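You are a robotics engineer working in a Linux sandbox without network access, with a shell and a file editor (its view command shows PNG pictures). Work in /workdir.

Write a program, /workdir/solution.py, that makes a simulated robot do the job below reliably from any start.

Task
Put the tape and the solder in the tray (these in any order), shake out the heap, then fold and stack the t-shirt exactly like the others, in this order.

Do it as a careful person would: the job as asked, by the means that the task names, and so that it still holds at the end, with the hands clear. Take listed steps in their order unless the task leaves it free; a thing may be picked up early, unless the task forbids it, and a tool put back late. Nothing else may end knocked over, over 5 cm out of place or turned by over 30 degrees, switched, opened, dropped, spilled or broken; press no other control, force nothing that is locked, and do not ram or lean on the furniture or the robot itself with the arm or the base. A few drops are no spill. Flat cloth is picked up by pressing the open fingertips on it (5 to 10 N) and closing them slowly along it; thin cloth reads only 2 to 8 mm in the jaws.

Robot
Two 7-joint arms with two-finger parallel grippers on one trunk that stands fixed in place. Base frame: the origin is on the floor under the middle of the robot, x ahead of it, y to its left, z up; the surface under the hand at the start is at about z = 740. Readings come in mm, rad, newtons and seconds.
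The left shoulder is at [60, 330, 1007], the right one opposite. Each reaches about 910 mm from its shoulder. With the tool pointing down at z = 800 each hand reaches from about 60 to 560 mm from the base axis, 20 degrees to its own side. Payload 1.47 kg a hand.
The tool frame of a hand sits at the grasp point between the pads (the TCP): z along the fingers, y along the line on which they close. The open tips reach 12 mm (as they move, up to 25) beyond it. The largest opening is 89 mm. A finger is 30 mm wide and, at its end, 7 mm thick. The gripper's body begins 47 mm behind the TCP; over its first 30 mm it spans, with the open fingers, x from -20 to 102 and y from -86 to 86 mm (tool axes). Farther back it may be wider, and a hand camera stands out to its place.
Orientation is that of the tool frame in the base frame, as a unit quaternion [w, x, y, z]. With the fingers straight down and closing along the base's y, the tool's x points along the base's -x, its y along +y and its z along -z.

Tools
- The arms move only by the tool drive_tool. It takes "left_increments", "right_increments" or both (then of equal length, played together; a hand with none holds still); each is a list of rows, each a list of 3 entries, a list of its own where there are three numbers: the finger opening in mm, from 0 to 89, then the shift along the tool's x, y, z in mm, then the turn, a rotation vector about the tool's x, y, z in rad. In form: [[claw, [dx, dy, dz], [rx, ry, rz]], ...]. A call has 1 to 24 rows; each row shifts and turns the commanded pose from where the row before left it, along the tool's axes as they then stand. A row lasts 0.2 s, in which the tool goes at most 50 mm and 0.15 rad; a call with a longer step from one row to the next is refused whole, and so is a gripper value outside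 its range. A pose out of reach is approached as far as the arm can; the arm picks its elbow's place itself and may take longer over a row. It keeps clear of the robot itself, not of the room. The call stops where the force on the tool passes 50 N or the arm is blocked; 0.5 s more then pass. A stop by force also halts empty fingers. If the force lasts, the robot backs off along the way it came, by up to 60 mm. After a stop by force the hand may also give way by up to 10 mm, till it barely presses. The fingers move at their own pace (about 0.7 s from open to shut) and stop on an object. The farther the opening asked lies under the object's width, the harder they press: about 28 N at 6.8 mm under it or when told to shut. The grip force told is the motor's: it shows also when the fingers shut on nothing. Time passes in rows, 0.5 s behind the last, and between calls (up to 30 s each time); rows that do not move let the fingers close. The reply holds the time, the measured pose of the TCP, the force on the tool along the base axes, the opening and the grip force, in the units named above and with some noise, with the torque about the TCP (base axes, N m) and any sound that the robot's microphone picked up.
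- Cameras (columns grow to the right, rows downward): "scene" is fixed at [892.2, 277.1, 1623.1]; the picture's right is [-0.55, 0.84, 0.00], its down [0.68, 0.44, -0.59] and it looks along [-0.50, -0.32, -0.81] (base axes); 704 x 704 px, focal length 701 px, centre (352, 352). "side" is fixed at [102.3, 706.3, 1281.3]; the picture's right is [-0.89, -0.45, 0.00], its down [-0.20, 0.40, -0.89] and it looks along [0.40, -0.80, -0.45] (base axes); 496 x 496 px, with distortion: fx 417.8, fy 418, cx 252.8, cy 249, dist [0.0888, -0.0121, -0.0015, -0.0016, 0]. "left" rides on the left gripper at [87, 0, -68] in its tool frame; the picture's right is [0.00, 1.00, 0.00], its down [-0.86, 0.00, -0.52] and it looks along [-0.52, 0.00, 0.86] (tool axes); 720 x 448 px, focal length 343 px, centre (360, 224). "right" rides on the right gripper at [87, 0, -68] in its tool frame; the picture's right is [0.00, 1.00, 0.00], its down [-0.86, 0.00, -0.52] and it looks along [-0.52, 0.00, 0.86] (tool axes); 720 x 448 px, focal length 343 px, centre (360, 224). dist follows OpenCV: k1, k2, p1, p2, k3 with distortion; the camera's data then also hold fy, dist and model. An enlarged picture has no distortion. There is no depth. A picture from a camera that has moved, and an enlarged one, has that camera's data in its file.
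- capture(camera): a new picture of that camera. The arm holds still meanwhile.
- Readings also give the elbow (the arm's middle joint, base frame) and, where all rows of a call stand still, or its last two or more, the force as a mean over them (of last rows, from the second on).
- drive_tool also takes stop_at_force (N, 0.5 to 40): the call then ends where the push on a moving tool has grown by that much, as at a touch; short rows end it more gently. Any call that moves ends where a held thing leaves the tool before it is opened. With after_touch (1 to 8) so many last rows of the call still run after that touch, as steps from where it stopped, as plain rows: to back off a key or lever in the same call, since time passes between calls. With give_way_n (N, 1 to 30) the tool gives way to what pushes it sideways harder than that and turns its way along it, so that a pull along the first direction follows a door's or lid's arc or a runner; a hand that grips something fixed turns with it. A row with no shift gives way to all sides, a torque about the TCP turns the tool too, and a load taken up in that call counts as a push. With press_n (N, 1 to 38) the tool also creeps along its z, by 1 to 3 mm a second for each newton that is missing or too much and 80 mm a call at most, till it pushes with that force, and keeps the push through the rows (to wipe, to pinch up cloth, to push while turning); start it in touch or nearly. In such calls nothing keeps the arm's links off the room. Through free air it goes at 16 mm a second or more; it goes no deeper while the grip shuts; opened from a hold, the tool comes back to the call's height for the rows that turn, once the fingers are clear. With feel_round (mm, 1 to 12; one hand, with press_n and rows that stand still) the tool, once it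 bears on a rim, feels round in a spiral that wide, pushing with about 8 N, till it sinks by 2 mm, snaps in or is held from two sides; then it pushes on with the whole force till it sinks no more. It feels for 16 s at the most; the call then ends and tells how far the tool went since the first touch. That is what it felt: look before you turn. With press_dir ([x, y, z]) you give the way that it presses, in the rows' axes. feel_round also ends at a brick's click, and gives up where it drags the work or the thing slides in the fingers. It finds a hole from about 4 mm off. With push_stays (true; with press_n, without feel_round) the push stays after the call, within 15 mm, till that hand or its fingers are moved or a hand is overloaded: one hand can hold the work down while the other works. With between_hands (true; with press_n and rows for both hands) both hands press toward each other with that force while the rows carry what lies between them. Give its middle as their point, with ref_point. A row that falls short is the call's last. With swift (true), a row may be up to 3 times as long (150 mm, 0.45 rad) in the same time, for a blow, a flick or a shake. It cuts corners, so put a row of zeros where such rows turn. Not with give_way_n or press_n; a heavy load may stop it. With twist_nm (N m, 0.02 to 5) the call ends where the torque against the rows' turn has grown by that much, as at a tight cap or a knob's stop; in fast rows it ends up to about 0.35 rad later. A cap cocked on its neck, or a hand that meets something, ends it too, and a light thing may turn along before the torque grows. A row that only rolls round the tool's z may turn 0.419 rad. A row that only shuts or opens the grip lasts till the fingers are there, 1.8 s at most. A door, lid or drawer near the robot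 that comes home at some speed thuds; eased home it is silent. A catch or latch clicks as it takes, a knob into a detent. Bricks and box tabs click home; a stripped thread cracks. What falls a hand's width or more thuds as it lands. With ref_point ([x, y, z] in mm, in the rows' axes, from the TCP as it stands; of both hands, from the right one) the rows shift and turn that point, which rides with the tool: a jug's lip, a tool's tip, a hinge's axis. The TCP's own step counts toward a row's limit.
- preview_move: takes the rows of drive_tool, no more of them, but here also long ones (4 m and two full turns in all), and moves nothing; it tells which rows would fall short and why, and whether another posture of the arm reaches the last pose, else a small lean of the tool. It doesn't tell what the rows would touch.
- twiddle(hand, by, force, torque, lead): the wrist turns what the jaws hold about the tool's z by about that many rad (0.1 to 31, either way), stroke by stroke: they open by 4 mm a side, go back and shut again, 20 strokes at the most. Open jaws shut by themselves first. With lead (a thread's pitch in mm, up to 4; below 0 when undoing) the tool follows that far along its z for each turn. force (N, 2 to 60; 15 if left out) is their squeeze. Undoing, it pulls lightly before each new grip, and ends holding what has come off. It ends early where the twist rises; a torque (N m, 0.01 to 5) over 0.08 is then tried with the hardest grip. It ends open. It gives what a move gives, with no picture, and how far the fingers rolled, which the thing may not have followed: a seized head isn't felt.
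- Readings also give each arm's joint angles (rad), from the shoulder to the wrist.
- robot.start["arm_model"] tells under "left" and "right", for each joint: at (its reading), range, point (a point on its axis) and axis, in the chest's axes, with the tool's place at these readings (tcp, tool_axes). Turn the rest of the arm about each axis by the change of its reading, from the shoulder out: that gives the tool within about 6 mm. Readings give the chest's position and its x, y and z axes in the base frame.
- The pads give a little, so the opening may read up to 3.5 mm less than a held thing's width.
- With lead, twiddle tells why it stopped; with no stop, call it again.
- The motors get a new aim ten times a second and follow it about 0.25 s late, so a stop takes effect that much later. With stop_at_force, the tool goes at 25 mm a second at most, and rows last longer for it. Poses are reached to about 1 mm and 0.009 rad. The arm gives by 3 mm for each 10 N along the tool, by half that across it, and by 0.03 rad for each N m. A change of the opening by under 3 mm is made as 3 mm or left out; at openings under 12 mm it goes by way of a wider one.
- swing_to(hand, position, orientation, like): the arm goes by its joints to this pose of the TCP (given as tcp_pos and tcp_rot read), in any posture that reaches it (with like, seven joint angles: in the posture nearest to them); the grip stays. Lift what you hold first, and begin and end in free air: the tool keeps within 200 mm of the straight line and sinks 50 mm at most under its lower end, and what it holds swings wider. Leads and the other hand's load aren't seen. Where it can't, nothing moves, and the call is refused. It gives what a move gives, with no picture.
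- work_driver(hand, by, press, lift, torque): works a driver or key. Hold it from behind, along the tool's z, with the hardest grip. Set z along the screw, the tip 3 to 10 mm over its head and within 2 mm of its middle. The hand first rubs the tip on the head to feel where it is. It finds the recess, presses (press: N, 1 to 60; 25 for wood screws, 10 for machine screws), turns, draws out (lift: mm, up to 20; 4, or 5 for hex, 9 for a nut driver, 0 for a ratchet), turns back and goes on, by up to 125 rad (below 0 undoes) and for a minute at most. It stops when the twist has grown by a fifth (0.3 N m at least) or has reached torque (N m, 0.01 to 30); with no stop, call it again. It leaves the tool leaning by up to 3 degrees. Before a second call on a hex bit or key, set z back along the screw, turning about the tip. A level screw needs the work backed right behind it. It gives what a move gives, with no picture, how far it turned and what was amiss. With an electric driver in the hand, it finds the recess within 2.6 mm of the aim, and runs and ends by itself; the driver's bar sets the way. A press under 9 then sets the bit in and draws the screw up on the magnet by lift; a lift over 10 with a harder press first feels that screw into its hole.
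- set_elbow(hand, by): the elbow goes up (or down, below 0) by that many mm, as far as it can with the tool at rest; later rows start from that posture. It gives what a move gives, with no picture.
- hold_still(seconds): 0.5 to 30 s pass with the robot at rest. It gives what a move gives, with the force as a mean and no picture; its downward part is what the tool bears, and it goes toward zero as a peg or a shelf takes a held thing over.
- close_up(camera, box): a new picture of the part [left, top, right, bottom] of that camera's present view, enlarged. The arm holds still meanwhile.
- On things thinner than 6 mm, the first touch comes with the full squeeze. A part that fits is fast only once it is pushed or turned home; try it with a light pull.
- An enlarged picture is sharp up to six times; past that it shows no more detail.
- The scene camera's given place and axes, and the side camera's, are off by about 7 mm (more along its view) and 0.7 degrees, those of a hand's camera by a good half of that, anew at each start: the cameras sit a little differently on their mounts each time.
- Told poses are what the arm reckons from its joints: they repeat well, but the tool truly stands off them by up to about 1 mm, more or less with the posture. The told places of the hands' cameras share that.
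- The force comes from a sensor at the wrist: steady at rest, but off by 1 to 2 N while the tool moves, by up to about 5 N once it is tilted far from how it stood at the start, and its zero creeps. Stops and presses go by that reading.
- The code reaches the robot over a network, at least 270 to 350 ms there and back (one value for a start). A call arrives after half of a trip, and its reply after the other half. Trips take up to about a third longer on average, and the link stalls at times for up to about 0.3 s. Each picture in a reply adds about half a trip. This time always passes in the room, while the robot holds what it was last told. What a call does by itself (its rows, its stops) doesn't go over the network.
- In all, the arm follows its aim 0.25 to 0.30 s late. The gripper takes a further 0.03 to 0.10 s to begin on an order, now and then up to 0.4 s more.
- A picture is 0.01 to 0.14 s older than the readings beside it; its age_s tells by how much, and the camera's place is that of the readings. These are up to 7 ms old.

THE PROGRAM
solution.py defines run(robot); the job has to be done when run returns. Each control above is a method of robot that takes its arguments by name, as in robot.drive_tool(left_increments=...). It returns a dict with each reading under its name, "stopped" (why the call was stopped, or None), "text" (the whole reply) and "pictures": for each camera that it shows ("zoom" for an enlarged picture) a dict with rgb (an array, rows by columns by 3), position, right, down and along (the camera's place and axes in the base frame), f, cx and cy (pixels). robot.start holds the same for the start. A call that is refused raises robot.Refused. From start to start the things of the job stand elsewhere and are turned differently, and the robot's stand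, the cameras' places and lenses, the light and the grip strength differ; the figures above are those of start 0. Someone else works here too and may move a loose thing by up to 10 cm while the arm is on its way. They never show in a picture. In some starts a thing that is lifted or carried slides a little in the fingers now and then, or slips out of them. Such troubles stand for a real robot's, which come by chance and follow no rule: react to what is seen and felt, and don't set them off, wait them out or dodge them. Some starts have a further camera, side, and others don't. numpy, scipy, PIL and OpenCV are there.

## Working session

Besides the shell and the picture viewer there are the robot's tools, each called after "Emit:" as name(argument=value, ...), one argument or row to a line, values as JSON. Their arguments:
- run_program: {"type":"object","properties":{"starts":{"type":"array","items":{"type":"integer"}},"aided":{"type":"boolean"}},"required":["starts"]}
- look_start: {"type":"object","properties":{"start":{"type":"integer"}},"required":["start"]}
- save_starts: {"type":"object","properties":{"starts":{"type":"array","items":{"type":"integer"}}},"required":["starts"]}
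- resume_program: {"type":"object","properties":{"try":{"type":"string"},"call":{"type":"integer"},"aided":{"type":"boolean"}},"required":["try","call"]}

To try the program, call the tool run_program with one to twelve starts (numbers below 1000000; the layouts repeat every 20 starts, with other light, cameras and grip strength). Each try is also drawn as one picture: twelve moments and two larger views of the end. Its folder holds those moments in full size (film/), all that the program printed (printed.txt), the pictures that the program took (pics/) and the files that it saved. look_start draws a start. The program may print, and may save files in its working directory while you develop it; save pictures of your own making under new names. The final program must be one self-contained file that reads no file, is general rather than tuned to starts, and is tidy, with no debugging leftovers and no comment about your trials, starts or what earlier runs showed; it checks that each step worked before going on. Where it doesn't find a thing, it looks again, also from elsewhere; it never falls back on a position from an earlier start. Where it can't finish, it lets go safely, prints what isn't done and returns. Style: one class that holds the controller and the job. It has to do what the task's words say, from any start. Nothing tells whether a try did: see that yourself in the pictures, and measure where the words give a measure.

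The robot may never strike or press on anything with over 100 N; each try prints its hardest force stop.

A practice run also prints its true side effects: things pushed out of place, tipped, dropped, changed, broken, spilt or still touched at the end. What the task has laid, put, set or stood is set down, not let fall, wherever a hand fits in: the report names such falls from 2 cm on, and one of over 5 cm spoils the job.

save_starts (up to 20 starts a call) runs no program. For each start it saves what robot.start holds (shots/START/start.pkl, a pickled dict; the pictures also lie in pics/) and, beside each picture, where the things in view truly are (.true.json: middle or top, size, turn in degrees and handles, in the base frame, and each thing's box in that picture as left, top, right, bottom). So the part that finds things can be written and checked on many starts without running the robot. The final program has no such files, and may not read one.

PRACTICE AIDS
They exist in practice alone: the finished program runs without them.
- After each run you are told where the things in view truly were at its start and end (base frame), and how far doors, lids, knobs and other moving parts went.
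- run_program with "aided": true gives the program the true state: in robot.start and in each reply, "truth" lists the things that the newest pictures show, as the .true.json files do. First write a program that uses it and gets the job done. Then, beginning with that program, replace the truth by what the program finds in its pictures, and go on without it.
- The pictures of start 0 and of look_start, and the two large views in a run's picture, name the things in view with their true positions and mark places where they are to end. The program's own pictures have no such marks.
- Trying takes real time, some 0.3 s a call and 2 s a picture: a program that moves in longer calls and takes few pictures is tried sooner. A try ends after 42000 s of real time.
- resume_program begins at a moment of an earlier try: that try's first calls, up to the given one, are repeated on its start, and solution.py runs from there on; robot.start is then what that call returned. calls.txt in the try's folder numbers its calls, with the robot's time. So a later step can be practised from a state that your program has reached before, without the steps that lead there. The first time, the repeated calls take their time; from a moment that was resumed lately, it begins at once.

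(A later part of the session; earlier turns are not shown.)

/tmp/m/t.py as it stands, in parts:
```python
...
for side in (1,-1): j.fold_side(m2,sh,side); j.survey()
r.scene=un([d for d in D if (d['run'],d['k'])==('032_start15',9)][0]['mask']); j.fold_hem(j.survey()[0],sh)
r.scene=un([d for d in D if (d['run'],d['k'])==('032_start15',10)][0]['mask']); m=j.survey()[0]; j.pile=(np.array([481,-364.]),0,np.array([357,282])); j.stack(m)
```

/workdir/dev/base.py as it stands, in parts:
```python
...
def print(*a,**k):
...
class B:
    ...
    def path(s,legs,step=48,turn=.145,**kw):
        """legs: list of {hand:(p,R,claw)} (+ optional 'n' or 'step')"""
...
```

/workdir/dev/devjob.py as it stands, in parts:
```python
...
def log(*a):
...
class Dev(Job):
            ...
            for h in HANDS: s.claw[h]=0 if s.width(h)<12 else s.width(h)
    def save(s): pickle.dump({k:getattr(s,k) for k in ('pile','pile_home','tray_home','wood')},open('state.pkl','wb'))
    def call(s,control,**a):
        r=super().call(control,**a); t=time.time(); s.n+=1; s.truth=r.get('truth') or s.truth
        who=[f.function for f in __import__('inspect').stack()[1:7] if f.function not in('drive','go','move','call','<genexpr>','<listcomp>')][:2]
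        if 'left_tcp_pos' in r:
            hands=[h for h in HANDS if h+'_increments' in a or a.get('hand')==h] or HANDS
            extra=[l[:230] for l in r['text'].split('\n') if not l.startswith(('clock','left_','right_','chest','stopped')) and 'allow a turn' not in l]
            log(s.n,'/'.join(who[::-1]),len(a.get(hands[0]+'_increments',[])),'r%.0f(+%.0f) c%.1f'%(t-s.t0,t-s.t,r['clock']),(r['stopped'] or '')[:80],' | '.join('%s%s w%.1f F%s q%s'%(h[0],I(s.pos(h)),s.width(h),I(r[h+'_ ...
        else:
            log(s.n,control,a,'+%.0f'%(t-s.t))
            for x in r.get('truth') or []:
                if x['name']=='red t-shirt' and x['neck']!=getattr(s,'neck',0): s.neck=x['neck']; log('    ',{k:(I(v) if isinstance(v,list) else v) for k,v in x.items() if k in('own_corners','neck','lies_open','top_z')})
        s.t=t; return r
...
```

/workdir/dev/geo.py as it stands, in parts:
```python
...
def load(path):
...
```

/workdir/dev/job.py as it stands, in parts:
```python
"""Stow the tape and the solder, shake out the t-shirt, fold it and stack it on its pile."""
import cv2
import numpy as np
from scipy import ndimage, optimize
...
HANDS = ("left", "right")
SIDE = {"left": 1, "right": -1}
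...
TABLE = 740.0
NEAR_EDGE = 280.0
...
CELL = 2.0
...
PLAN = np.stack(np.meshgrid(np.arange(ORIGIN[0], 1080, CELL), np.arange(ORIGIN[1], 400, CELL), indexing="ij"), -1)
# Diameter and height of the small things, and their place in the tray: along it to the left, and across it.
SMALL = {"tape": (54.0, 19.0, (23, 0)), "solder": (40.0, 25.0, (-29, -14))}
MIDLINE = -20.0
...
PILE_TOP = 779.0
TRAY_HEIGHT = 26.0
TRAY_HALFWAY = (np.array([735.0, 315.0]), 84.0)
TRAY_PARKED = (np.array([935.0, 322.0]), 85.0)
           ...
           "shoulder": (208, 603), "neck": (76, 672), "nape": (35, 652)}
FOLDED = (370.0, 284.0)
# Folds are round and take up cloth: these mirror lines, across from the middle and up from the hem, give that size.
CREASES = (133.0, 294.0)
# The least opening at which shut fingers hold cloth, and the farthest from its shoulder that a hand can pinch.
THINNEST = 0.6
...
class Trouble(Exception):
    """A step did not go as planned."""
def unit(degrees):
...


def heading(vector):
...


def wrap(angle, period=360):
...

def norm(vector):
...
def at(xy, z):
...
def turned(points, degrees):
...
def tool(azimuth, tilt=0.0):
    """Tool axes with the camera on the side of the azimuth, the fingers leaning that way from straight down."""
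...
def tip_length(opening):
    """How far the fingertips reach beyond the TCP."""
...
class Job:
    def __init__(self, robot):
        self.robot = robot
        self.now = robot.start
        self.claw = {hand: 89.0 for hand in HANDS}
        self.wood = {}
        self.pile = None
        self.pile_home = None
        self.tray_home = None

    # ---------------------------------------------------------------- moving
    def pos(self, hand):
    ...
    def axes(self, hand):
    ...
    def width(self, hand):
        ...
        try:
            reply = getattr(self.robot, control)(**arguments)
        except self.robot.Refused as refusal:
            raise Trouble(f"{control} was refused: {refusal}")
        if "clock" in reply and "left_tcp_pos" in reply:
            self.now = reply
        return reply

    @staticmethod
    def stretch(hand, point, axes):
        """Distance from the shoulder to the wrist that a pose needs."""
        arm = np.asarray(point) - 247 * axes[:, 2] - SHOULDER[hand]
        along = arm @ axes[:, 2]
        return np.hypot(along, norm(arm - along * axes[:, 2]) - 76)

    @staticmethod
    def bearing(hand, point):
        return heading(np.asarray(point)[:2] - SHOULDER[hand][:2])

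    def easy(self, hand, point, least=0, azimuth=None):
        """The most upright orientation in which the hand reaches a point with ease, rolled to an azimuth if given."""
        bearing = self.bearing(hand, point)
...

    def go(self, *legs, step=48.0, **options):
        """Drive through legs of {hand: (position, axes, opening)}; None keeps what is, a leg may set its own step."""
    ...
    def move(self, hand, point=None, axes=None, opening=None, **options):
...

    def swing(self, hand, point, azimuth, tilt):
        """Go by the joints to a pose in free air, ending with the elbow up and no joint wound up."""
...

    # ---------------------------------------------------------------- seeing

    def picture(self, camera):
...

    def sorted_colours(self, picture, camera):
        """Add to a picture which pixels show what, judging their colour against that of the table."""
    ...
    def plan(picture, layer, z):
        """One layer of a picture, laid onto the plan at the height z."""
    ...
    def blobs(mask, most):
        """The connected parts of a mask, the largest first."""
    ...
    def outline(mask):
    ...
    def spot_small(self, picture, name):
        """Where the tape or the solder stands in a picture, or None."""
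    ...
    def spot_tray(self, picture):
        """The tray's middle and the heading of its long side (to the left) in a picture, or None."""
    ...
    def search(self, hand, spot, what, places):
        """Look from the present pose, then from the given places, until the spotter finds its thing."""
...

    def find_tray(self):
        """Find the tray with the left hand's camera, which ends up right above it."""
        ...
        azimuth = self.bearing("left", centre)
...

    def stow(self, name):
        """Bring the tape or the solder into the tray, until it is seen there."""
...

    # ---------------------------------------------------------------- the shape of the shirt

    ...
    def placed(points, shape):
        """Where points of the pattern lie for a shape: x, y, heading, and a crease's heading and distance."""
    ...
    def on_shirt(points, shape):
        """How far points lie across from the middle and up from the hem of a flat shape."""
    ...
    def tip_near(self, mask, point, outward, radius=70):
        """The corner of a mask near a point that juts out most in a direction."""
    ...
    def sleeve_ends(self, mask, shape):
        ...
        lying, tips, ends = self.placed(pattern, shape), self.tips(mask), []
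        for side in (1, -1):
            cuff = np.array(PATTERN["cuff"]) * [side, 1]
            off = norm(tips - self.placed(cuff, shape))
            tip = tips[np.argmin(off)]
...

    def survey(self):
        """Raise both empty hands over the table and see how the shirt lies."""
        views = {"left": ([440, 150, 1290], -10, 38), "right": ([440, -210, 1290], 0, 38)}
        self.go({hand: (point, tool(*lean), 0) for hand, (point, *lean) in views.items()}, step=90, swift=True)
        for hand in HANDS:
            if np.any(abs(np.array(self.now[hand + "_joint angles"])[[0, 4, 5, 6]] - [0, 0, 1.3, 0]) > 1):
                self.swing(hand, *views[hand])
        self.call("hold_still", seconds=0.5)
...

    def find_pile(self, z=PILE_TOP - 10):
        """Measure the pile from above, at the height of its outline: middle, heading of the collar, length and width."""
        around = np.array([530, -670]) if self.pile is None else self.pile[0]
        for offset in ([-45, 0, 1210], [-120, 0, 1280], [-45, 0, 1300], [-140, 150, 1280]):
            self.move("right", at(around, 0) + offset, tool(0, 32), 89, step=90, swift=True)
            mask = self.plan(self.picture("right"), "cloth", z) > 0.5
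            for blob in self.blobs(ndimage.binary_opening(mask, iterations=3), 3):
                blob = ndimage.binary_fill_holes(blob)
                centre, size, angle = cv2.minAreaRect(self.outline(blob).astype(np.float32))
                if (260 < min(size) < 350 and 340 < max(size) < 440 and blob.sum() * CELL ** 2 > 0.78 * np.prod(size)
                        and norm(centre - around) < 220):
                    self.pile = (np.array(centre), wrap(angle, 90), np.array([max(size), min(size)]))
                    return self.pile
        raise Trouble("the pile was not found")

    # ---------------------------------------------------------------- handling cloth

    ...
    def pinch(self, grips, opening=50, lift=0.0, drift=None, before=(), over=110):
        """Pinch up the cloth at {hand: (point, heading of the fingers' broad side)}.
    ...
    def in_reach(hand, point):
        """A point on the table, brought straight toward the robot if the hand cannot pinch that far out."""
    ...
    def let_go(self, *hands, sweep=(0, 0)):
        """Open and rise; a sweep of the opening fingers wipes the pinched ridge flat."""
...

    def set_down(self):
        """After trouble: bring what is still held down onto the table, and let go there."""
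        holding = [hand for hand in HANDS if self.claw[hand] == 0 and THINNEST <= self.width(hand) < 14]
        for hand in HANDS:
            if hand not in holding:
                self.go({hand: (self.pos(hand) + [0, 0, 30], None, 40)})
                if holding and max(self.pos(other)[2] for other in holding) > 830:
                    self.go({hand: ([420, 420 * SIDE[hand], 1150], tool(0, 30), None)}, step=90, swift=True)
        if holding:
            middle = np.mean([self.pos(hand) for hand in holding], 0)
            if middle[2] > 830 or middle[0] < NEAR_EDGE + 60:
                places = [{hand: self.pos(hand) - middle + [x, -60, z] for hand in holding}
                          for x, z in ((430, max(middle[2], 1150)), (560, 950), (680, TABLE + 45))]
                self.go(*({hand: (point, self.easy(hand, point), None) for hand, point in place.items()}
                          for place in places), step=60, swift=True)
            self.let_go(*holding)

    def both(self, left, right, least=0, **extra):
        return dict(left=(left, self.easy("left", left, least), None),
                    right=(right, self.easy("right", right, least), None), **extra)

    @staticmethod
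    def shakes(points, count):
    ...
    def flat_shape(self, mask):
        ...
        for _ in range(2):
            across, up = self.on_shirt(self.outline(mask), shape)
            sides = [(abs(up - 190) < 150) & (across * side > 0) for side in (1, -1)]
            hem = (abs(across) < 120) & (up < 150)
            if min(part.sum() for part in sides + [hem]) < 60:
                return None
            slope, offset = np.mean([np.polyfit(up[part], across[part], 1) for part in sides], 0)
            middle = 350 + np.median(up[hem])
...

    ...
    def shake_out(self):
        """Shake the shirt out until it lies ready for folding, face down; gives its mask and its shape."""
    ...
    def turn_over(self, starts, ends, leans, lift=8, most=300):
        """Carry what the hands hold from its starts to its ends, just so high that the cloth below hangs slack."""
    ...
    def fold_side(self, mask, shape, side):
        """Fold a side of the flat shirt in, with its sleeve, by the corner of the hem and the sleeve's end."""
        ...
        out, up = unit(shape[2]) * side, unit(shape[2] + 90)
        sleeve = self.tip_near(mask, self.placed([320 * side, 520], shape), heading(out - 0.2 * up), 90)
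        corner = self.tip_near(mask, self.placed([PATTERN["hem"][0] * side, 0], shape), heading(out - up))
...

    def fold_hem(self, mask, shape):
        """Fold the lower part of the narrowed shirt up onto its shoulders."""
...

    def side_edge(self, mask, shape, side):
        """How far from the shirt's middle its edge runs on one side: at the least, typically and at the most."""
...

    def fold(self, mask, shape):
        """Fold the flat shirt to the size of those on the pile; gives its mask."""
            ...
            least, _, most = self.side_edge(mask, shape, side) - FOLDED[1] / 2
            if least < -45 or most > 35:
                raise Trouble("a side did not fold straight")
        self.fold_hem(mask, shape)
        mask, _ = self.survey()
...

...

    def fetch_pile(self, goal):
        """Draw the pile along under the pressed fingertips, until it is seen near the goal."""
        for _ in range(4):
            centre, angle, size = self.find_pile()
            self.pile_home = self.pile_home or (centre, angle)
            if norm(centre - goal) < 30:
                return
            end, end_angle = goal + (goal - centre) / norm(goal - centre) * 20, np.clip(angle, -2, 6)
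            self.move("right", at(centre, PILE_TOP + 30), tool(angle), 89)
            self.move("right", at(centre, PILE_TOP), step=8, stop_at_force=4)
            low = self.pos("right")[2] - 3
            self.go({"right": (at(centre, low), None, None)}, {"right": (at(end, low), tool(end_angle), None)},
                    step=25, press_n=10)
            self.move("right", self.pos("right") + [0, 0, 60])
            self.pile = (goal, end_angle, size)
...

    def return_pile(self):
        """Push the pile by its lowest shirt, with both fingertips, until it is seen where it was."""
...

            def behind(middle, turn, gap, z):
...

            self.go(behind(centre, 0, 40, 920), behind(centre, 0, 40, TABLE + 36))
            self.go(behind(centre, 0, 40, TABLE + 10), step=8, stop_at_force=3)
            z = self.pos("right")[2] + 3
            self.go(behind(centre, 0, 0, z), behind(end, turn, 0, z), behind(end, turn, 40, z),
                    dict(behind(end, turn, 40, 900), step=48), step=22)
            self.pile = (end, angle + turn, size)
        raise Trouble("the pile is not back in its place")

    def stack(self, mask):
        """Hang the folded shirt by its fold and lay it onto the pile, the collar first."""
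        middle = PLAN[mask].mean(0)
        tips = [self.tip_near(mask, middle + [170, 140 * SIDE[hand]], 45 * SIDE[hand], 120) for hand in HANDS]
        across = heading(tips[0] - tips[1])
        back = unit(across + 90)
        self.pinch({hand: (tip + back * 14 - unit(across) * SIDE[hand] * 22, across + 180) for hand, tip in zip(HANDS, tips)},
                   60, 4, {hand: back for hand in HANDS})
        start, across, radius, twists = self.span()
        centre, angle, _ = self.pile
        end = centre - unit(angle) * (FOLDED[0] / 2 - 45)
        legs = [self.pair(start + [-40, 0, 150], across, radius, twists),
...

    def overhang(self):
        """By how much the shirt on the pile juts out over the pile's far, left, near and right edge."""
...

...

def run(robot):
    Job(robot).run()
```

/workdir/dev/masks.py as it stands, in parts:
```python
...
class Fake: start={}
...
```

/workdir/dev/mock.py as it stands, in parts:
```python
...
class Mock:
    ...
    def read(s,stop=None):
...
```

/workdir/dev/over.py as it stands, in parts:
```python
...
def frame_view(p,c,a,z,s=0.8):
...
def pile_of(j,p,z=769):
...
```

```bash
cd /workdir; cat > /tmp/p.py <<'E'
import sys; sys.path.insert(0,'/workdir/dev')
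from over import *
import pickle
D=pickle.load(open('dev/neat.pkl','rb'))
ims=[]
for k in (4,1):
    pr=D['runs/033_start%d'%k][0]['pics']; j=Job(Fake()); p0,p1=(j.sorted_colours(load(f),'right') for f in pr); c,a,sz=pile_of(j,p0)
    for p,z in ((p0,775),(p1,795))[k==1:]:
        im=frame_view(p,c,a,z); im=np.clip((im/255.)**1.15*330,0,255).astype(np.uint8)
        h=np.array([186,143]); cv2.rectangle(im,(int((220-h[1])/.8),int((250-h[0])/.8)),(int((220+h[1])/.8),int((250+h[0])/.8)),(255,255,0),1); ims.append(im)
cv2.imwrite('view/p.png',np.hstack(ims))
E
python3 /tmp/p.py
```

```text
(no output)
```

View /workdir/view/p.png

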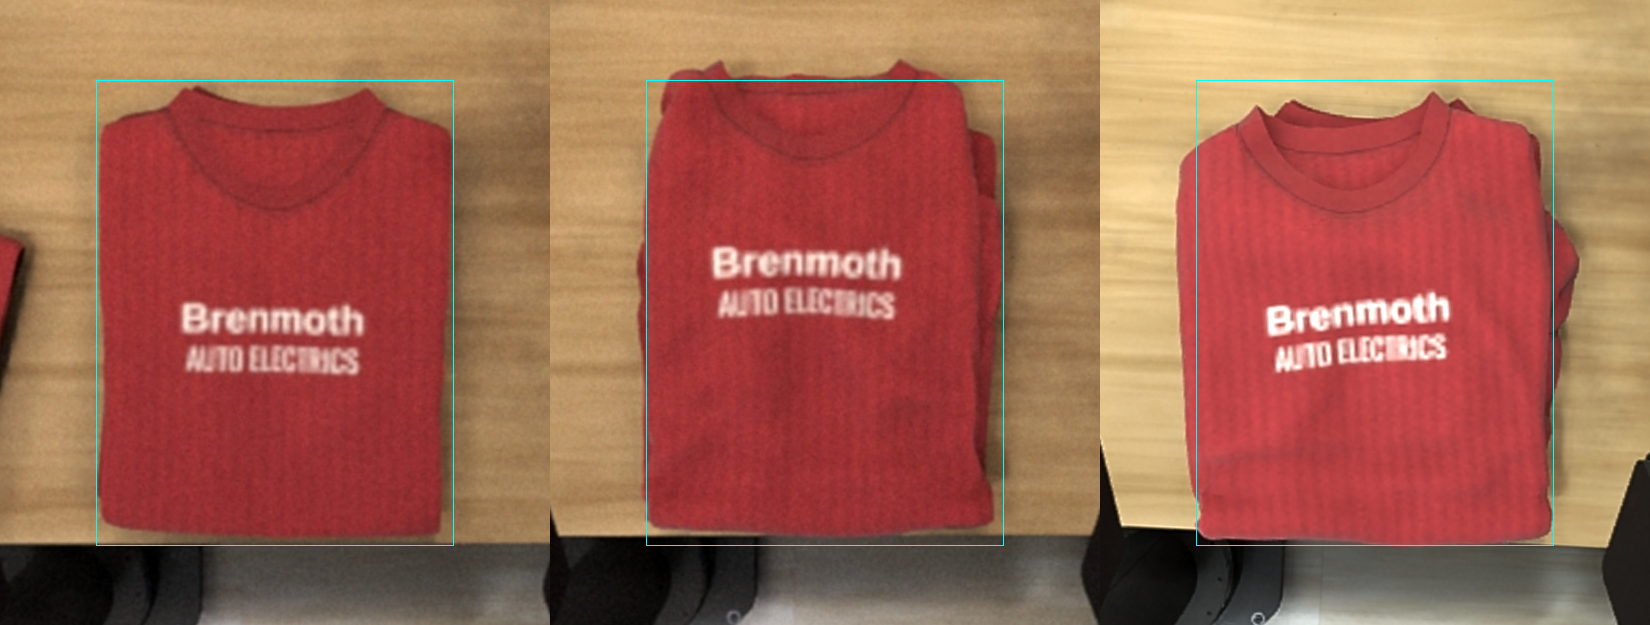

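```bash
cd /workdir; cp dev/job.py dev/job_v5.py; python3 - <<'E'
s=open('dev/job.py').read()
def sub(a,b,n=1):
    global s
    assert s.count(a)==n,(a,s.count(a)); s=s.replace(a,b)
def block(start,end,new):
    global s
    i=s.index(start); k=s.index(end,i); s=s[:i]+new+s[k:]
sub('import cv2\n','from contextlib import contextmanager\n\nimport cv2\n')
sub('(23, 0))','(25, 0))')
sub('FOLDED = (370.0, 284.0)','FOLDED = (372.0, 286.0)')
sub('CREASES = (133.0, 294.0)','CREASES = (130.5, 304.0)')
sub('''    @staticmethod
    def stretch(''','''    @staticmethod
    @contextmanager
    def trying(what):
        """Report trouble in a step, and go on after it."""
        try:
            yield
        except Trouble as trouble:
            print(f"{what}: {trouble}")

    @staticmethod
    def stretch(''')
sub('''    # ---------------------------------------------------------------- seeing
''','''    def drag(self, start, end, top, opening, force):
        """Press the right hand's fingertips on a top and draw the thing along; start and end are (point, heading)."""
        z = top + tip_length(opening)
        self.move("right", at(start[0], z + 16), tool(start[1]), opening)
        if self.move("right", at(start[0], z - 14), step=8, stop_at_force=4):
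            raise Trouble("the fingers touched nothing")
        z = self.pos("right")[2] - 2
        self.go(*({"right": (at(point, z), tool(angle), None)} for point, angle in (start, end)), step=25, press_n=force)
        self.move("right", self.pos("right") + [0, 0, 60], opening=opening + 7)

    # ---------------------------------------------------------------- seeing
''')
block('    def find_tray(self):','    # ---------------------------------------------------------------- the shape of','''    def stow(self):
        """Bring the tape and the solder into the tray, until both are seen in their places there."""
        places = ([420, -450, 1100], [420, 0, 1100], [680, -250, 1100], [330, -250, 1100])
        for patience in range(16, 0, -1):
            self.move("right", [400, -200, 1120], tool(10, 25), 89)
            for name, (diameter, _, offset) in SMALL.items():
                thing = self.search("right", lambda picture: self.spot_small(picture, name), name, places)
                tray, along = self.search("right", self.spot_tray, "tray", places[1:] + places[:1])
                lies = turned(thing - tray, -along)
                inside = np.all(abs(lies) < np.array([68, 63]) - diameter / 2)
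                if not inside or (norm(lies - offset) > 14 and patience > 6):
                    break
            else:
                return
            with self.trying(name):
                self.move("right", at(tray + unit(along) * 10, 940), tool(along), 89)
                tray, along = self.spot_tray(self.picture("right")) or (tray, along)
                thing, goal = self.hover(name, thing, along), tray + turned(offset, along)
                if inside:
                    self.drag((thing, along), (goal, along), TABLE + 4 + SMALL[name][1], diameter - 20, 5)
                else:
                    self.carry(name, thing, goal, along)
            self.move("right", at(self.pos("right"), 960), opening=min(89, self.width("right") + 10))
        raise Trouble(f"the {name} is not in the tray")

    def hover(self, name, thing, along):
        """Come down over the tape or the solder, following it if it has been moved; gives its place."""
        for _ in range(4):
            self.go({"right": (at(thing - unit(along) * 45, 930), None, None)}, {"right": (at(thing, 830), None, None)})
            seen = self.spot_small(self.picture("right"), name)
            if seen is None:
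                raise Trouble("it is no longer there")
            thing, moved = seen, norm(seen - thing)
            if moved < 15:
                break
        return thing

    def carry(self, name, thing, goal, along):
        """Pick the tape or the solder up and set it down at its goal, or beside the tray if that place is taken."""
        diameter, height, _ = SMALL[name]
        low = TABLE + tip_length(diameter) + 3
        self.move("right", at(thing, TABLE + height + 28), opening=diameter + 24)
        if not self.move("right", at(thing, low), step=10, stop_at_force=6):
            raise Trouble("the fingers met something")
        self.move("right", opening=14)
        if self.width("right") < 20:
            raise Trouble("the grip is empty")
        over = low + TRAY_HEIGHT + 21
        for place in (goal, goal - unit(along) * 130):
            self.go({"right": (at(self.pos("right"), over), None, None)}, {"right": (at(place, over), None, None)})
            self.move("right", at(place, low), step=10, stop_at_force=3)
            if self.pos("right")[2] < low + 19:
                break
        self.move("right", opening=diameter + 9)

    def find_tray(self, around):
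        """Find the tray with the left hand's camera, which ends up right above it."""
        places = ([750, 290, 1080], [420, 120, 1080], [480, -100, 1080])
        with self.trying("tray"):
            self.go({"left": (at(self.pos("left"), 1060), None, None)}, {"left": ([560, 230, 1060], None, None)})
        self.swing("left", [560, 230, 1060], 0, 25)
        for _ in range(3):
            point = at(np.minimum(around - unit(self.bearing("left", around)) * 60, [880, 295]), 960)
            self.move("left", point, self.easy("left", point, 30), 89)
            centre, along = self.search("left", self.spot_tray, "tray", places)
            around, moved = centre, norm(centre - around)
            if moved < 45:
                break
        self.tray = (centre, along)
        return self.tray

    def slide_tray(self, goal, goal_along):
        """Slide the tray by its right wall, with a new grip halfway, until it is seen at the goal."""
        halfway = TRAY_HALFWAY[0][0]
        for corner in (31, 31, 25, 35, 25, 35, 20, 31):
            tray, along = self.find_tray(self.tray[0])
            if norm(tray - goal) < 15 and abs(along - goal_along) < 10:
                return
            end, end_along = TRAY_HALFWAY if (tray[0] - halfway) * np.sign(halfway - goal[0]) > 40 else (goal, goal_along)
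            tilt = 40 if max(tray[0], end[0]) > 800 else 0

            def hold(middle, angle, lift=0):
                return at(middle + turned([-63, corner], angle), TABLE + 35 + lift), tool(angle - 90, tilt)

            with self.trying("tray"):
                self.go({"left": hold(tray, along, 70) + (28,)}, {"left": hold(tray, along, 30) + (28,)})
                if not self.move("left", *hold(tray, along), step=10, stop_at_force=6):
                    raise Trouble("the fingers met something")
                self.move("left", opening=0)
                if self.width("left") < 1:
                    raise Trouble("the grip is empty")
                self.move("left", *hold(end, end_along), step=30)
                self.tray = (end, end_along)
            with self.trying("tray"):
                self.go({"left": (None, None, 20)}, {"left": (self.pos("left") - self.axes("left")[:, 2] * 90, None, None)})
        raise Trouble("the tray could not be moved")

''')
sub('''        self.tray_home = None
''','''        self.tray = None
        self.tray_home = None
''')
sub('''                    break
            else:
                return
''','''                    break
            else:
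                self.tray = (tray, along)
                return
''')
block('    def find_pile(','    # ---------------------------------------------------------------- handling cloth','''    def find_pile(self, z=PILE_TOP - 10):
        """Measure the pile from above, at the height of its outline: middle, heading of the collar, length and width."""
        around = np.array([530, -670]) if self.pile is None else self.pile[0]
        for place in (at(around - [45, 0], 1210), at(around - [120, 0], 1280), [450, -520, 1290], [460, -680, 1270]):
            self.move("right", place, tool(0, 32), 89, step=90, swift=True)
            mask = self.plan(self.picture("right"), "cloth", z) > 0.5
            for blob in self.blobs(ndimage.binary_opening(mask, iterations=3), 3):
                blob = ndimage.binary_fill_holes(blob)
                centre, size, angle = cv2.minAreaRect(self.outline(blob).astype(np.float32))
                if (260 < min(size) < 350 and 340 < max(size) < 440 and blob.sum() * CELL ** 2 > 0.78 * np.prod(size)
                        and centre[1] < -280):
                    self.pile = (np.array(centre), wrap(angle, 90), np.array([max(size), min(size)]))
                    return self.pile
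        raise Trouble("the pile was not found")

''')
sub('heading(out - 0.2 * up), 90)','heading(out + 0.4 * up), 90)')
block('    def fold_hem(','    def side_edge(','''    def fold_hem(self, mask, shape, slant):
        """Fold the lower part of the narrowed shirt up onto its shoulders, about a line that has the hem's slant."""
        up, grips, drift, ends = unit(shape[2] + 90), {}, {}, {}
        for hand in HANDS:
            out = unit(shape[2]) * SIDE[hand]
            tip = self.tip_near(mask, self.placed([SIDE[hand] * FOLDED[1] / 2, 0], shape), heading(out - up))
            grips[hand], drift[hand] = self.in_reach(hand, tip - out * 14 + up * 18), -out
            across, above = self.on_shirt(grips[hand], shape)
            ends[hand] = grips[hand] - out * 18 + up * 2 * (CREASES[1] + slant * across - above)
        self.pinch({hand: (grips[hand], shape[2] - 90) for hand in HANDS}, 44, 1, drift)
        self.turn_over({hand: self.pos(hand) for hand in HANDS}, ends, {hand: (shape[2] - 90, 10) for hand in HANDS}, 30)
        self.let_go(*HANDS)

''')
sub('''        for side in (1, -1):
            self.fold_side(mask, shape, side)
''','''        across, up = self.on_shirt(self.outline(mask), shape)
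        hem = (abs(across) < 200) & (up < 100)
        slant = np.polyfit(across[hem], up[hem], 1)[0]
        for side in (1, -1):
            self.fold_side(mask, shape, side)
''')
sub('most > 35','most > 26')
sub('self.fold_hem(mask, shape)','self.fold_hem(mask, shape, slant)')
block('    def fetch_pile(','    def return_pile(','''    def fetch_pile(self, goal):
        """Draw the pile along under the pressed fingertips, until it is seen near the goal."""
        for _ in range(4):
            centre, angle, size = self.find_pile()
            self.pile_home = self.pile_home or (centre, angle)
            if norm(centre - goal) < 30:
                return
            end, end_angle = goal + (goal - centre) / norm(goal - centre) * 20, np.clip(angle, -2, 6)
            with self.trying("pile"):
                self.drag((centre, angle), (end, end_angle), PILE_TOP, 82, 10)
                self.pile = (goal, end_angle, size)
        raise Trouble("the pile could not be brought within reach of both hands")

''')
sub('''            self.go(behind(centre, 0, 40, 920), behind(centre, 0, 40, TABLE + 36))
            self.go(behind(centre, 0, 40, TABLE + 10), step=8, stop_at_force=3)
            z = self.pos("right")[2] + 3
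            self.go(behind(centre, 0, 0, z), behind(end, turn, 0, z), behind(end, turn, 40, z),
                    dict(behind(end, turn, 40, 900), step=48), step=22)
            self.pile = (end, angle + turn, size)
''','''            with self.trying("pile"):
                self.go(behind(centre, 0, 40, 920), behind(centre, 0, 40, TABLE + 36))
                self.go(behind(centre, 0, 40, TABLE + 10), step=8, stop_at_force=3)
                z = self.pos("right")[2] + 3
                self.go(behind(centre, 0, 0, z), behind(end, turn, 0, z), behind(end, turn, 40, z),
                        dict(behind(end, turn, 40, 900), step=48), step=22)
                self.pile = (end, angle + turn, size)
''')
sub('''        middle = PLAN[mask].mean(0)
        tips = [self.tip_near(mask, middle + [170, 140 * SIDE[hand]], 45 * SIDE[hand], 120) for hand in HANDS]
        across = heading(tips[0] - tips[1])
        back = unit(across + 90)
        self.pinch({hand: (tip + back * 14 - unit(across) * SIDE[hand] * 22, across + 180) for hand, tip in zip(HANDS, tips)},
                   60, 4, {hand: back for hand in HANDS})
''','''        cloth, points = PLAN[mask], []
        for hand in HANDS:
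            tip = self.tip_near(mask, cloth.mean(0) + [170, 140 * SIDE[hand]], 45 * SIDE[hand], 120)
            y = SIDE[hand] * (np.max(SIDE[hand] * cloth[cloth[:, 0] > tip[0] - 35, 1]) - 24)
            points.append(np.array([cloth[abs(cloth[:, 1] - y) < 3, 0].max() - 17, y]))
        across = heading(points[0] - points[1])
        self.pinch({hand: (point, across + 180) for hand, point in zip(HANDS, points)},
                   60, 4, {hand: unit(across + 90) for hand in HANDS})
''')
sub('(FOLDED[0] / 2 - 45)','(FOLDED[0] / 2 - 43)')
block('    def overhang(','def run(robot):','''    def flaws(self):
        """Look at the shirt on the pile; names the ways in which it does not lie like the others."""
        centre, angle, _ = self.pile
        self.go({"left": ([440, 150, 1150], tool(-10, 30), None)},
                {"right": (at(centre - [45, 0], 1210), tool(0, 32), 89)}, step=90, swift=True)
        picture = self.picture("right")
        cloth, letters = (self.plan(picture, layer, PILE_TOP + 16) > 0.5 for layer in ("cloth", "letters"))
        mask = ndimage.binary_fill_holes(self.blobs(ndimage.binary_opening(cloth, iterations=3), 1)[0])
        letters = turned(PLAN[letters & ndimage.binary_erosion(mask, iterations=12)] - centre, -angle)
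        if len(letters) < 300:
            return ["its front does not show"]
        edge = turned(self.outline(mask) - centre, -angle)
        low, high = edge.min(0), edge.max(0)
        sides = [np.median(side * edge[(abs(edge[:, 0]) < 140) & (side * edge[:, 1] > 0), 1]) for side in (1, -1)]
        along, across = (np.percentile(letters, 2, 0) + np.percentile(letters, 98, 0)) / 2
        checks = {"it is too long or too wide": np.all(high - low < np.add(FOLDED, 21)),
                  "it juts out over the pile": np.all(np.maximum(high, -low) < np.divide(FOLDED, 2) + 21),
                  "something sticks out": max(high[1] - sides[0], -low[1] - sides[1]) < 14,
                  "its collar is out of place": -35 < along < 25 and abs(across - (sides[0] - sides[1]) / 2) < 20}
        return [flaw for flaw, absent in checks.items() if not absent]

    def clear_pile(self):
        """Lift the shirt off the pile, if it lies there, and put it down on the free part of the table."""
        centre, angle, _ = self.pile
        self.move("left", [420, 420, 1150], tool(0, 30), step=90, swift=True)
        self.pinch({"right": (centre - unit(angle) * 110, angle)}, 70, PILE_TOP - TABLE + 4)
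        top = at(self.pos("right"), 1330)
        self.move("right", top, self.easy("right", top))
        self.set_down()

    # ---------------------------------------------------------------- the job

    def do_shirt(self):
        for patience in range(5, 0, -1):
            fetched = False
            with self.trying("shirt"):
                mask = self.fold(*self.shake_out())
                fetched = True
                self.fetch_pile(np.array([480, self.outline(mask)[:, 1].min() - 205]))
                self.stack(self.survey()[0])
                flaws = self.flaws()
                if not flaws:
                    return
                raise Trouble(", ".join(flaws))
            self.set_down()
            if fetched and patience > 1:
                with self.trying("shirt"):
                    self.clear_pile()
                self.return_pile()
        raise Trouble("the shirt is not neatly folded and stacked")

    def run(self):
        with self.trying("Not done"):
            self.swing("left", [480, 300, 1080], 0, 25)
            self.swing("right", [450, -200, 1100], 20, 25)
            self.stow()
            self.find_pile()
            self.tray_home = self.find_tray(self.tray[0])
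            self.slide_tray(*TRAY_PARKED)
            self.do_shirt()
        if self.pile_home:
            with self.trying("Not done"):
                self.return_pile()
        if self.tray_home:
            with self.trying("Not done"):
                self.slide_tray(*self.tray_home)


''')
open('dev/job.py','w').write(s)
d=open('dev/devjob.py').read()
d=d.replace("('pile','pile_home','tray_home','wood')","('pile','pile_home','tray','tray_home','wood')").replace("'<listcomp>')","'<listcomp>','drag')")
d=d.replace("    cap=1e9\n","    def flaws(s):\n        f=super().flaws(); log('## stacked',f); return f\n    cap=1e9\n")
open('dev/devjob.py','w').write(d)
E
cat > /tmp/fl.py <<'E'
import sys; sys.path.insert(0,'/workdir/dev')
from over import *
import pickle
D=pickle.load(open('dev/neat.pkl','rb'))
for d in D:
  for r in D[d]:
    if 'pics' not in r: continue
    j=Job(Fake()); p0,p1=(j.sorted_colours(load(f),'right') for f in r['pics']); j.pile=pile_of(j,p0)
    j.go=lambda *a,**k:True; j.picture=lambda c:p1
    def tr(f,e,a):
        if f.f_code.co_name!='flaws': return
        if e=='return': L=f.f_locals; print(d,len(L['letters']),np.round([*L['low'],*L['high'],*L['sides'],L['along'],L['across']]),a)
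        return tr
    sys.settrace(tr); j.flaws(); sys.settrace(None)
    j.picture=lambda c:p0; sys.settrace(tr); d='  pile'; j.flaws(); sys.settrace(None)
E
python3 /tmp/fl.py
```

```text
runs/032_start10 1172 [-195. -148.  170.  141.  133.  134.  -15.    2.] ['something sticks out']
  pile 1095 [-171. -133.  171.  133.  131.  132.  -20.    0.] []
runs/032_start15 1181 [-189. -143.  191.  154.  140.  138.    4.   14.] []
  pile 1073 [-170. -133.  168.  132.  131.  130.  -20.    1.] []
runs/033_start1 1147 [-186. -162.  173.  158.  154.  140.  -16.   14.] ['it is too long or too wide', 'something sticks out']
  pile 1070 [-170. -133.  170.  135.  131.  131.  -20.    1.] []
runs/033_start19 1143 [-182. -153.  188.  158.  150.  140.   -5.   25.] ['it is too long or too wide', 'its collar is out of place']
  pile 1037 [-169. -133.  167.  133.  130.  131.  -20.    0.] []
runs/033_start2 1264 [-174. -148.  186.  145.  139.  141.   11.   10.] []
  pile 1135 [-171. -134.  169.  133.  131.  131.  -21.   -0.] []
runs/033_start4 1256 [-179. -141.  199.  149.  145.  135.   24.   15.] []
  pile 1151 [-173. -135.  171.  137.  133.  131.  -21.    3.] []
runs/033_start6 1156 [-173. -169.  193.  147.  141.  158.   22.  -25.] ['it is too long or too wide', 'it juts out over the pile']
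  pile 1076 [-170. -134.  170.  134.  130.  131.  -20.   -0.] []
runs/033_start8 1200 [-183. -164.  188.  148.  142.  150.    9.  -12.] ['it is too long or too wide', 'it juts out over the pile', 'something sticks out']
  pile 1123 [-171. -133.  171.  135.  132.  130.  -19.    1.] []
```

```bash
cd /workdir; python3 - <<'E'
s=open('dev/job.py').read()
def sub(a,b,n=1):
    global s
    assert s.count(a)==n,(a,s.count(a)); s=s.replace(a,b)
def block(start,end,new):
    global s
    i=s.index(start); k=s.index(end,i); s=s[:i]+new+s[k:]
sub('''        self.go({hand: (point, tool(*lean), 0) for hand, (point, *lean) in views.items()}, step=90, swift=True)
        for hand in HANDS:
            if np.any(abs(np.array(self.now[hand + "_joint angles"])[[0, 4, 5, 6]] - [0, 0, 1.3, 0]) > 1):
''','''        with self.trying("looking"):
            self.go({hand: (point, tool(*lean), 0) for hand, (point, *lean) in views.items()}, step=90, swift=True)
        for hand in HANDS:
            wound = np.any(abs(np.array(self.now[hand + "_joint angles"])[[0, 4, 5, 6]] - [0, 0, 1.3, 0]) > 1)
            if wound or norm(self.pos(hand) - views[hand][0]) > 25:
''')
block('    def set_down(self):','    def both(','''    def set_down(self):
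        """Bring what is still held down onto the table, and let go there."""
        holding = [hand for hand in HANDS if self.claw[hand] == 0 and THINNEST <= self.width(hand) < 30]
        for hand in HANDS:
            if hand not in holding:
                with self.trying("setting down"):
                    self.move(hand, self.pos(hand) + [0, 0, 30], opening=40)
                    if holding and max(self.pos(other)[2] for other in holding) > 830:
                        self.move(hand, [420, 420 * SIDE[hand], 1150], tool(0, 30), step=90, swift=True)
        if not holding:
            return
        middle = np.mean([self.pos(hand) for hand in holding], 0)
        if middle[2] > 830 or middle[0] < NEAR_EDGE + 60:
            places = [{hand: self.pos(hand) - middle + [x, -20, z] for hand in holding}
                      for x, z in ((430, max(middle[2], 1150)), (560, 950), (680, TABLE + 45))]
            with self.trying("setting down"):
                self.go(*({hand: (point, self.easy(hand, point), None) for hand, point in place.items()}
                          for place in places), step=60, swift=True)
        with self.trying("setting down"):
            self.let_go(*holding)

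''')
open('dev/job.py','w').write(s)
E
cd /tmp/m && sed -i 's/j.fold_hem(j.survey()\[0\],sh)/j.fold_hem(j.survey()[0],sh,0.02)/' t.py && cat >> t.py <<'E'
j.clear_pile()
E
python3 t.py | tail -12; tail -22 log.txt | cut -c1-200
cd /workdir; cp solution.py dev/sol_full.py; cat > solution.py <<'E'
import sys; sys.path.insert(0,'/workdir/dev')
from devjob import *
def run(robot):
    j=Dev(robot); j.claw['right']=j.width('right')
    j.stow(); j.find_pile(); j.tray_home=j.find_tray(j.tray[0]); j.slide_tray(*TRAY_PARKED)
    j.fetch_pile(np.array([480,-420.])); j.return_pile(); j.survey(); j.slide_tray(*j.tray_home)
E
```

```text
032_start12 3
032_start2 3
REACH left [([756, 199, 874], 643)]
032_start2 9
032_start2 15
REACH left [([773, 243, 875], 641)]
032_start4 7
032_start4 13
032_start6 5
032_start6 13
REACH left [([773, 258, 876], 641)]
032_start7 12
42 pinch/pinch 7 r2(+0) c61.9  l[507,89,769] w5.0 F[0,0,0] q[0.5,0.4,-0.0,2.1,0.0,0.6,-0.9] | r[531,-141,769] w5.0 F[0,0,0] q[0.7,0.5,-0.4,2.1,0.3,0.6,1.7] ['']
      gap ((231, 4, 4), 1) q6min [(0.0), (0.6)]
43 <module>/stack 24 r2(+0) c67.5  l[673,-246,1159] w5.0 F[0,0,0] q[0.7,0.7,0.0,1.1,-0.0,0.1,-0.8] | r[673,-482,1159] w5.0 F[0,0,0] q[0.3,0.4,-0.7,1.2,0.3,1.4,1.2] ['']
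      gap ((230, 4, 4), 23) q6min [(0.1), (0.7)]
44 <module>/stack 23 r2(+0) c73.0  l[338,-246,824] w5.0 F[0,0,0] q[1.1,0.7,0.1,1.4,-0.0,1.0,-0.4] | r[338,-482,824] w5.0 F[0,0,0] q[0.2,-0.3,-0.8,2.8,-0.4,0.7,1.4] ['']
      gap ((230, 4, 4), 0) q6min [(1.0), (0.7)]
45 stack/let_go 4 r2(+0) c74.6  l[338,-246,928] w40.0 F[0,0,0] q[1.1,0.6,0.1,1.3,-0.0,1.2,-0.4] | r[338,-482,928] w40.0 F[0,0,0] q[0.2,-0.6,-0.6,2.6,-0.4,1.1,1.4] ['']
      gap ((232, 4, 4), 0) q6min [(1.0), (1.1)]
46 <module>/clear_pile 8 r2(+0) c77.1  l[420,420,1150] w40.0 F[0,0,0] q[0.4,-0.9,-0.5,2.3,-0.4,1.1,0.1] ['']
   pinch {'right': ([371, -364], 0, [-1, 0])} (70,)
      gap ((660, 0, 0), 0) q6min [(1.1), (0.6)]
47 pinch/pinch 10 r2(+0) c79.9  r[371,-364,808] w5.0 F[0,0,0] q[0.8,-0.3,-1.0,2.8,-0.5,0.6,0.3] ['']
      gap ((660, 0, 0), 0) q6min [(1.1), (0.6)]
48 <module>/clear_pile 11 r2(+0) c83.0  r[371,-364,1330] w5.0 F[0,0,0] q[0.8,-0.3,-0.6,1.1,-0.2,2.2,0.2] ['']
      gap ((660, 0, 0), 0) q6min [(1.1), (2.2)]
49 clear_pile/set_down 1 r2(+0) c84.0  l[420,420,1180] w40.0 F[0,0,0] q[0.4,-0.8,-0.4,2.2,-0.4,1.2,0.1] ['']
      gap ((660, 0, 0), 0) q6min [(1.1), (2.2)]
50 clear_pile/set_down 1 r2(+0) c85.1  l[420,420,1150] w40.0 F[0,0,0] q[0.4,-0.9,-0.5,2.3,-0.4,1.1,0.1] ['']
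      gap ((445, 6, 6), 9) q6min [(1.1), (1.1)]
51 clear_pile/set_down 17 r2(+0) c89.3  r[680,-20,785] w5.0 F[0,0,0] q[0.7,1.0,-0.4,1.1,0.3,1.1,-0.2] ['']
      gap ((502, 6, 3), 4) q6min [(1.1), (1.1)]
52 set_down/let_go 4 r2(+0) c91.0  r[678,-21,889] w40.0 F[0,0,0] q[0.7,0.9,-0.4,1.0,0.3,1.3,-0.1] ['']
```

Emit:
resume_program(
  try="033_start14",
  call=31,
  aided=true,
)

```text
start 14: the program crashed; ended at 214 s after 101 calls; force stops 0; side effects: shirt pile was pushed out of place; odds tray was pushed out of place; picture: runs/034_start14/film.png
truly, at the start (base frame, mm): tape middle [339.0, -41.0, 749.0], turned -100.0 degrees; tray top [472.0, 78.0, 744.0], turned -112.0 degrees; solder middle [402.0, -423.0, 752.0], turned 103.0 degrees; red t-shirt middle [651.0, -219.0, 793.0], its own corners (two of the hem, then the upper outer ends) [[556.0, -192.0, 742.0], [605.0, -210.0, 741.0], [553.0, -300.0, 753.0], [573.0, -267.0, 744.0]], the middle of its top edge [675.0, -217.0, 833.0], 12% lying open; tray middle [472.0, 78.0, 753.0], turned -112.0 degrees
truly, at the end (base frame, mm): tape middle [938.0, 352.0, 753.0], turned -82.0 degrees; tray top [936.0, 321.0, 744.0], turned -95.0 degrees; solder middle [946.0, 288.0, 756.0], turned 144.0 degrees; red t-shirt middle [651.0, -204.0, 792.0], its own corners (two of the hem, then the upper outer ends) [[557.0, -180.0, 742.0], [604.0, -201.0, 742.0], [542.0, -259.0, 752.0], [570.0, -244.0, 747.0]], the middle of its top edge [674.0, -205.0, 835.0], 11% lying open; tray middle [936.0, 321.0, 753.0], turned -95.0 degrees; radiator motor leaflet middle [931.0, 720.0, 973.0], turned -90.0 degrees
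Traceback (most recent call last):
  File "solution.py", line 6, in run
    j.fetch_pile(np.array([480,-420.])); j.return_pile(); j.survey(); j.slide_tray(*j.tray_home)
    ~~~~~~~~~~~~^^^^^^^^^^^^^^^^^^^^^^^
  File "/workdir/dev/job.py", line 918, in fetch_pile
    centre, angle, size = self.find_pile()
                          ~~~~~~~~~~~~~~^^
  File "/workdir/dev/devjob.py", line 43, in find_pile
    p=super().find_pile(*a); log('   pile',I(p[0]),round(p[1],1),I(p[2]),[(I(t['centre']),t.get('turn')) for t in s.truth or [] if 'folded' in t['name'] and 'centre' in t]); return p
  File "/workdir/dev/job.py", line 538, in find_pile
    raise Trouble("the pile was not found")
job.Trouble: the pile was not found
```

```bash
cd /workdir; ls runs | tail -3; cat solution.py; sed 's/ q\[.*\]//' runs/034_start14/log.txt | cut -c1-230
```

```text
033_start7
033_start8
034_start14
import sys; sys.path.insert(0,'/workdir/dev')
from devjob import *
def run(robot):
    j=Dev(robot); j.claw['right']=j.width('right')
    j.stow(); j.find_pile(); j.tray_home=j.find_tray(j.tray[0]); j.slide_tray(*TRAY_PARKED)
    j.fetch_pile(np.array([480,-420.])); j.return_pile(); j.survey(); j.slide_tray(*j.tray_home)
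1 run/stow 8 r1(+1) c57.0  r[400,-200,1121] w88.3 F[0,0,0] 
2 capture {'camera': 'right'} +1
     {'top_z': 900.0, 'own_corners': [[556, -192, 742], [605, -210, 741], [553, -300, 753], [573, -267, 744]], 'lies_open': 0.12, 'neck': [675, -217, 833]}
3 capture {'camera': 'right'} +1
4 run/stow 8 r4(+1) c60.6  r[474,86,938] w88.3 F[0,0,1] 
5 capture {'camera': 'right'} +0
6 stow/hover 5 r5(+1) c63.1  r[466,79,829] w88.3 F[0,0,0] 
7 capture {'camera': 'right'} +1
8 run/stow 1 r7(+1) c65.2  r[465,68,804] w33.6 F[0,0,0] 
9 run/stow 4 r8(+2) c67.1 stopped in row 4 (right hand): the force on the tool changed by as much as was a r[464,68,788] w33.6 F[0,0,0] 
10 run/stow 3 r10(+2) c68.6  r[482,103,788] w34.0 F[-2,-1,6] 
11 run/stow 2 r12(+1) c69.8  r[482,102,842] w40.8 F[0,0,0] 
12 run/stow 3 r12(+1) c71.2  r[482,102,960] w50.9 F[0,-1,0] 
13 run/stow 8 r14(+1) c73.7  r[399,-199,1120] w88.8 F[0,0,0] 
14 capture {'camera': 'right'} +1
15 capture {'camera': 'right'} +1
16 run/stow 8 r16(+1) c77.3  r[475,86,938] w88.8 F[0,0,0] 
17 capture {'camera': 'right'} +0
18 stow/hover 4 r18(+1) c79.6  r[487,114,830] w88.8 F[0,0,0] 
19 capture {'camera': 'right'} +1
20 run/stow 1 r19(+1) c81.7  r[481,103,805] w33.6 F[0,0,0] 
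21 run/stow 4 r21(+2) c83.6 stopped in row 4 (right hand): the force on the tool changed by as much as was a r[482,103,788] w33.6 F[0,0,1] 
22 run/stow 2 r22(+2) c84.9  r[482,104,787] w34.0 F[-1,0,7] 
23 run/stow 2 r24(+1) c86.1  r[481,102,842] w40.8 F[0,0,0] 
24 run/stow 3 r24(+1) c87.5  r[482,102,960] w50.9 F[0,0,0] 
25 run/stow 8 r25(+1) c90.0  r[400,-200,1121] w88.8 F[0,0,0] 
26 capture {'camera': 'right'} +1
27 capture {'camera': 'right'} +1
28 run/stow 8 r28(+2) c94.2  r[475,85,940] w88.8 F[0,0,0] 
29 capture {'camera': 'right'} +1
30 stow/hover 4 r30(+1) c96.5  r[487,115,829] w88.8 F[0,0,0] 
31 capture {'camera': 'right'} +1
32 stow/carry 1 r32(+1) c99.4  r[483,104,786] w78.0 F[0,0,0] 
33 stow/carry 3 r33(+1) c101.0  r[483,104,765] w78.0 F[0,0,0] 
34 stow/carry 1 r34(+1) c102.5  r[483,105,767] w52.4 F[0,-1,3] 
35 stow/carry 2 r35(+2) c103.9  r[481,101,812] w52.4 F[0,0,0] 
36 stow/carry 5 r39(+3) c107.1 stopped in row 5 (right hand): the force on the tool changed by as much as was a r[482,102,767] w52.4 F[0,0,1] 
37 stow/carry 1 r40(+1) c108.3  r[482,102,767] w63.1 F[0,0,0] 
38 run/stow 5 r41(+1) c110.1  r[481,102,960] w73.2 F[0,0,0] 
39 run/stow 8 r42(+1) c112.6  r[399,-200,1120] w88.8 F[1,0,0] 
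40 capture {'camera': 'right'} +1
41 capture {'camera': 'right'} +1
42 capture {'camera': 'right'} +1
43 capture {'camera': 'right'} +1
44 run/stow 8 r46(+2) c117.9  r[477,86,939] w88.8 F[0,0,0] 
45 capture {'camera': 'right'} +0
46 stow/hover 7 r48(+2) c121.4  r[496,-44,830] w88.8 F[0,0,0] 
47 capture {'camera': 'right'} +1
48 stow/carry 1 r50(+1) c123.5  r[500,-38,792] w64.0 F[0,0,0] 
49 stow/carry 3 r51(+1) c125.4  r[500,-38,767] w64.0 F[0,0,0] 
50 stow/carry 1 r52(+1) c127.3  r[500,-38,767] w39.1 F[0,0,0] 
51 stow/carry 3 r53(+1) c128.9  r[476,48,815] w39.1 F[0,0,0] 
52 stow/carry 5 r56(+3) c131.9 stopped in row 5 (right hand): the force on the tool changed by as much as was a r[476,48,771] w39.1 F[0,0,0] 
53 stow/carry 1 r57(+1) c133.2  r[476,48,771] w49.2 F[0,0,0] 
54 run/stow 4 r58(+1) c134.8  r[477,48,960] w59.2 F[0,0,0] 
55 run/stow 8 r59(+2) c138.0  r[399,-199,1119] w88.8 F[0,0,0] 
56 capture {'camera': 'right'} +1
57 capture {'camera': 'right'} +1
58 capture {'camera': 'right'} +1
59 capture {'camera': 'right'} +1
60 find_pile/find_pile 6 r63(+1) c142.3  r[484,-670,1212] w88.8 F[1,0,1] 
61 capture {'camera': 'right'} +0
   pile [560, -674] 2.9 [361, 284] []
62 run/find_tray 4 r65(+1) c145.2  l[560,231,1060] w88.8 F[0,0,0] 
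63 find_tray/swing 0 r66(+1) c147.2  l[560,230,1060] w88.8 F[-1,0,0] 
64 run/find_tray 5 r67(+1) c149.0  l[421,109,960] w88.8 F[0,-1,0] 
65 capture {'camera': 'left'} +0
66 slide_tray/find_tray 7 r68(+1) c151.9  l[560,231,1059] w88.8 F[0,-1,0] 
67 find_tray/swing 0 r69(+1) c153.8  l[560,230,1060] w88.8 F[0,-1,1] 
68 slide_tray/find_tray 5 r70(+1) c155.6  l[422,112,959] w88.8 F[0,0,0] 
69 capture {'camera': 'left'} +1
70 run/slide_tray 5 r72(+1) c158.2  l[420,32,805] w28.1 F[0,0,0] 
71 run/slide_tray 4 r73(+1) c160.2  l[421,33,775] w28.1 F[0,0,1] 
72 run/slide_tray 1 r74(+1) c161.6  l[421,34,775] w2.9 F[0,0,0] 
73 run/slide_tray 12 r78(+4) c164.8  l[698,256,775] w2.9 F[-1,1,4] 
74 run/slide_tray 3 r80(+2) c167.2  l[698,255,864] w19.9 F[0,0,0] 
75 slide_tray/find_tray 8 r82(+2) c170.5  l[561,230,1060] w19.9 F[0,0,0] 
76 find_tray/swing 0 r83(+1) c173.0  l[561,230,1060] w19.9 F[0,0,0] 
77 slide_tray/find_tray 4 r84(+1) c174.6  l[675,294,962] w88.8 F[0,0,1] 
78 capture {'camera': 'left'} +1
79 run/slide_tray 4 r85(+1) c176.9  l[699,258,804] w27.6 F[0,0,0] 
80 run/slide_tray 3 r86(+1) c178.9  l[698,258,775] w27.6 F[0,0,0] 
81 run/slide_tray 1 r88(+1) c180.3  l[698,258,775] w2.9 F[0,-1,0] 
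82 run/slide_tray 7 r91(+3) c182.6  l[899,261,775] w2.9 F[-1,0,1] 
83 run/slide_tray 3 r92(+1) c184.4  l[841,266,844] w19.9 F[0,-1,1] 
84 slide_tray/find_tray 11 r94(+2) c187.4  l[560,230,1060] w19.9 F[0,0,0] 
85 find_tray/swing 0 r95(+1) c188.8  l[560,230,1060] w19.9 F[0,0,0] 
86 slide_tray/find_tray 8 r96(+2) c192.0  l[876,295,963] w88.8 F[0,0,1] 
87 capture {'camera': 'left'} +0
88 find_pile/find_pile 1 r98(+1) c194.5  r[513,-675,1210] w88.8 F[0,0,0] 
89 capture {'camera': 'right'} +1
   pile [561, -674] 3.2 [360, 284] [([568, -674, 769], None)]
90 run/fetch_pile 9 r100(+2) c198.4  r[561,-673,811] w82.0 F[0,0,0] 
91 run/fetch_pile 4 r102(+2) c200.3 stopped in row 4 (right hand): the force on the tool changed by as much as was a r[561,-674,793] w82.0 F[0,0,1] 
92 run/fetch_pile 13 r113(+12) c203.8  r[476,-403,790] w84.0 F[2,-4,10] 
93 run/fetch_pile 2 r134(+20) c205.8  r[473,-401,844] w88.8 F[0,0,0] 
94 find_pile/find_pile 5 r135(+1) c207.7  r[434,-421,1210] w88.8 F[1,0,0] 
95 capture {'camera': 'right'} +1
     {'top_z': 896.0, 'own_corners': [[557, -180, 742], [604, -201, 742], [542, -259, 752], [570, -244, 747]], 'lies_open': 0.11, 'neck': [674, -205, 835]}
96 find_pile/find_pile 2 r137(+1) c209.5  r[360,-419,1280] w88.8 F[0,0,0] 
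97 capture {'camera': 'right'} +1
98 find_pile/find_pile 2 r138(+1) c211.3  r[451,-520,1290] w88.8 F[0,0,1] 
99 capture {'camera': 'right'} +0
100 find_pile/find_pile 2 r140(+1) c213.8  r[460,-679,1271] w88.8 F[0,0,0] 
101 capture {'camera': 'right'} +0
```

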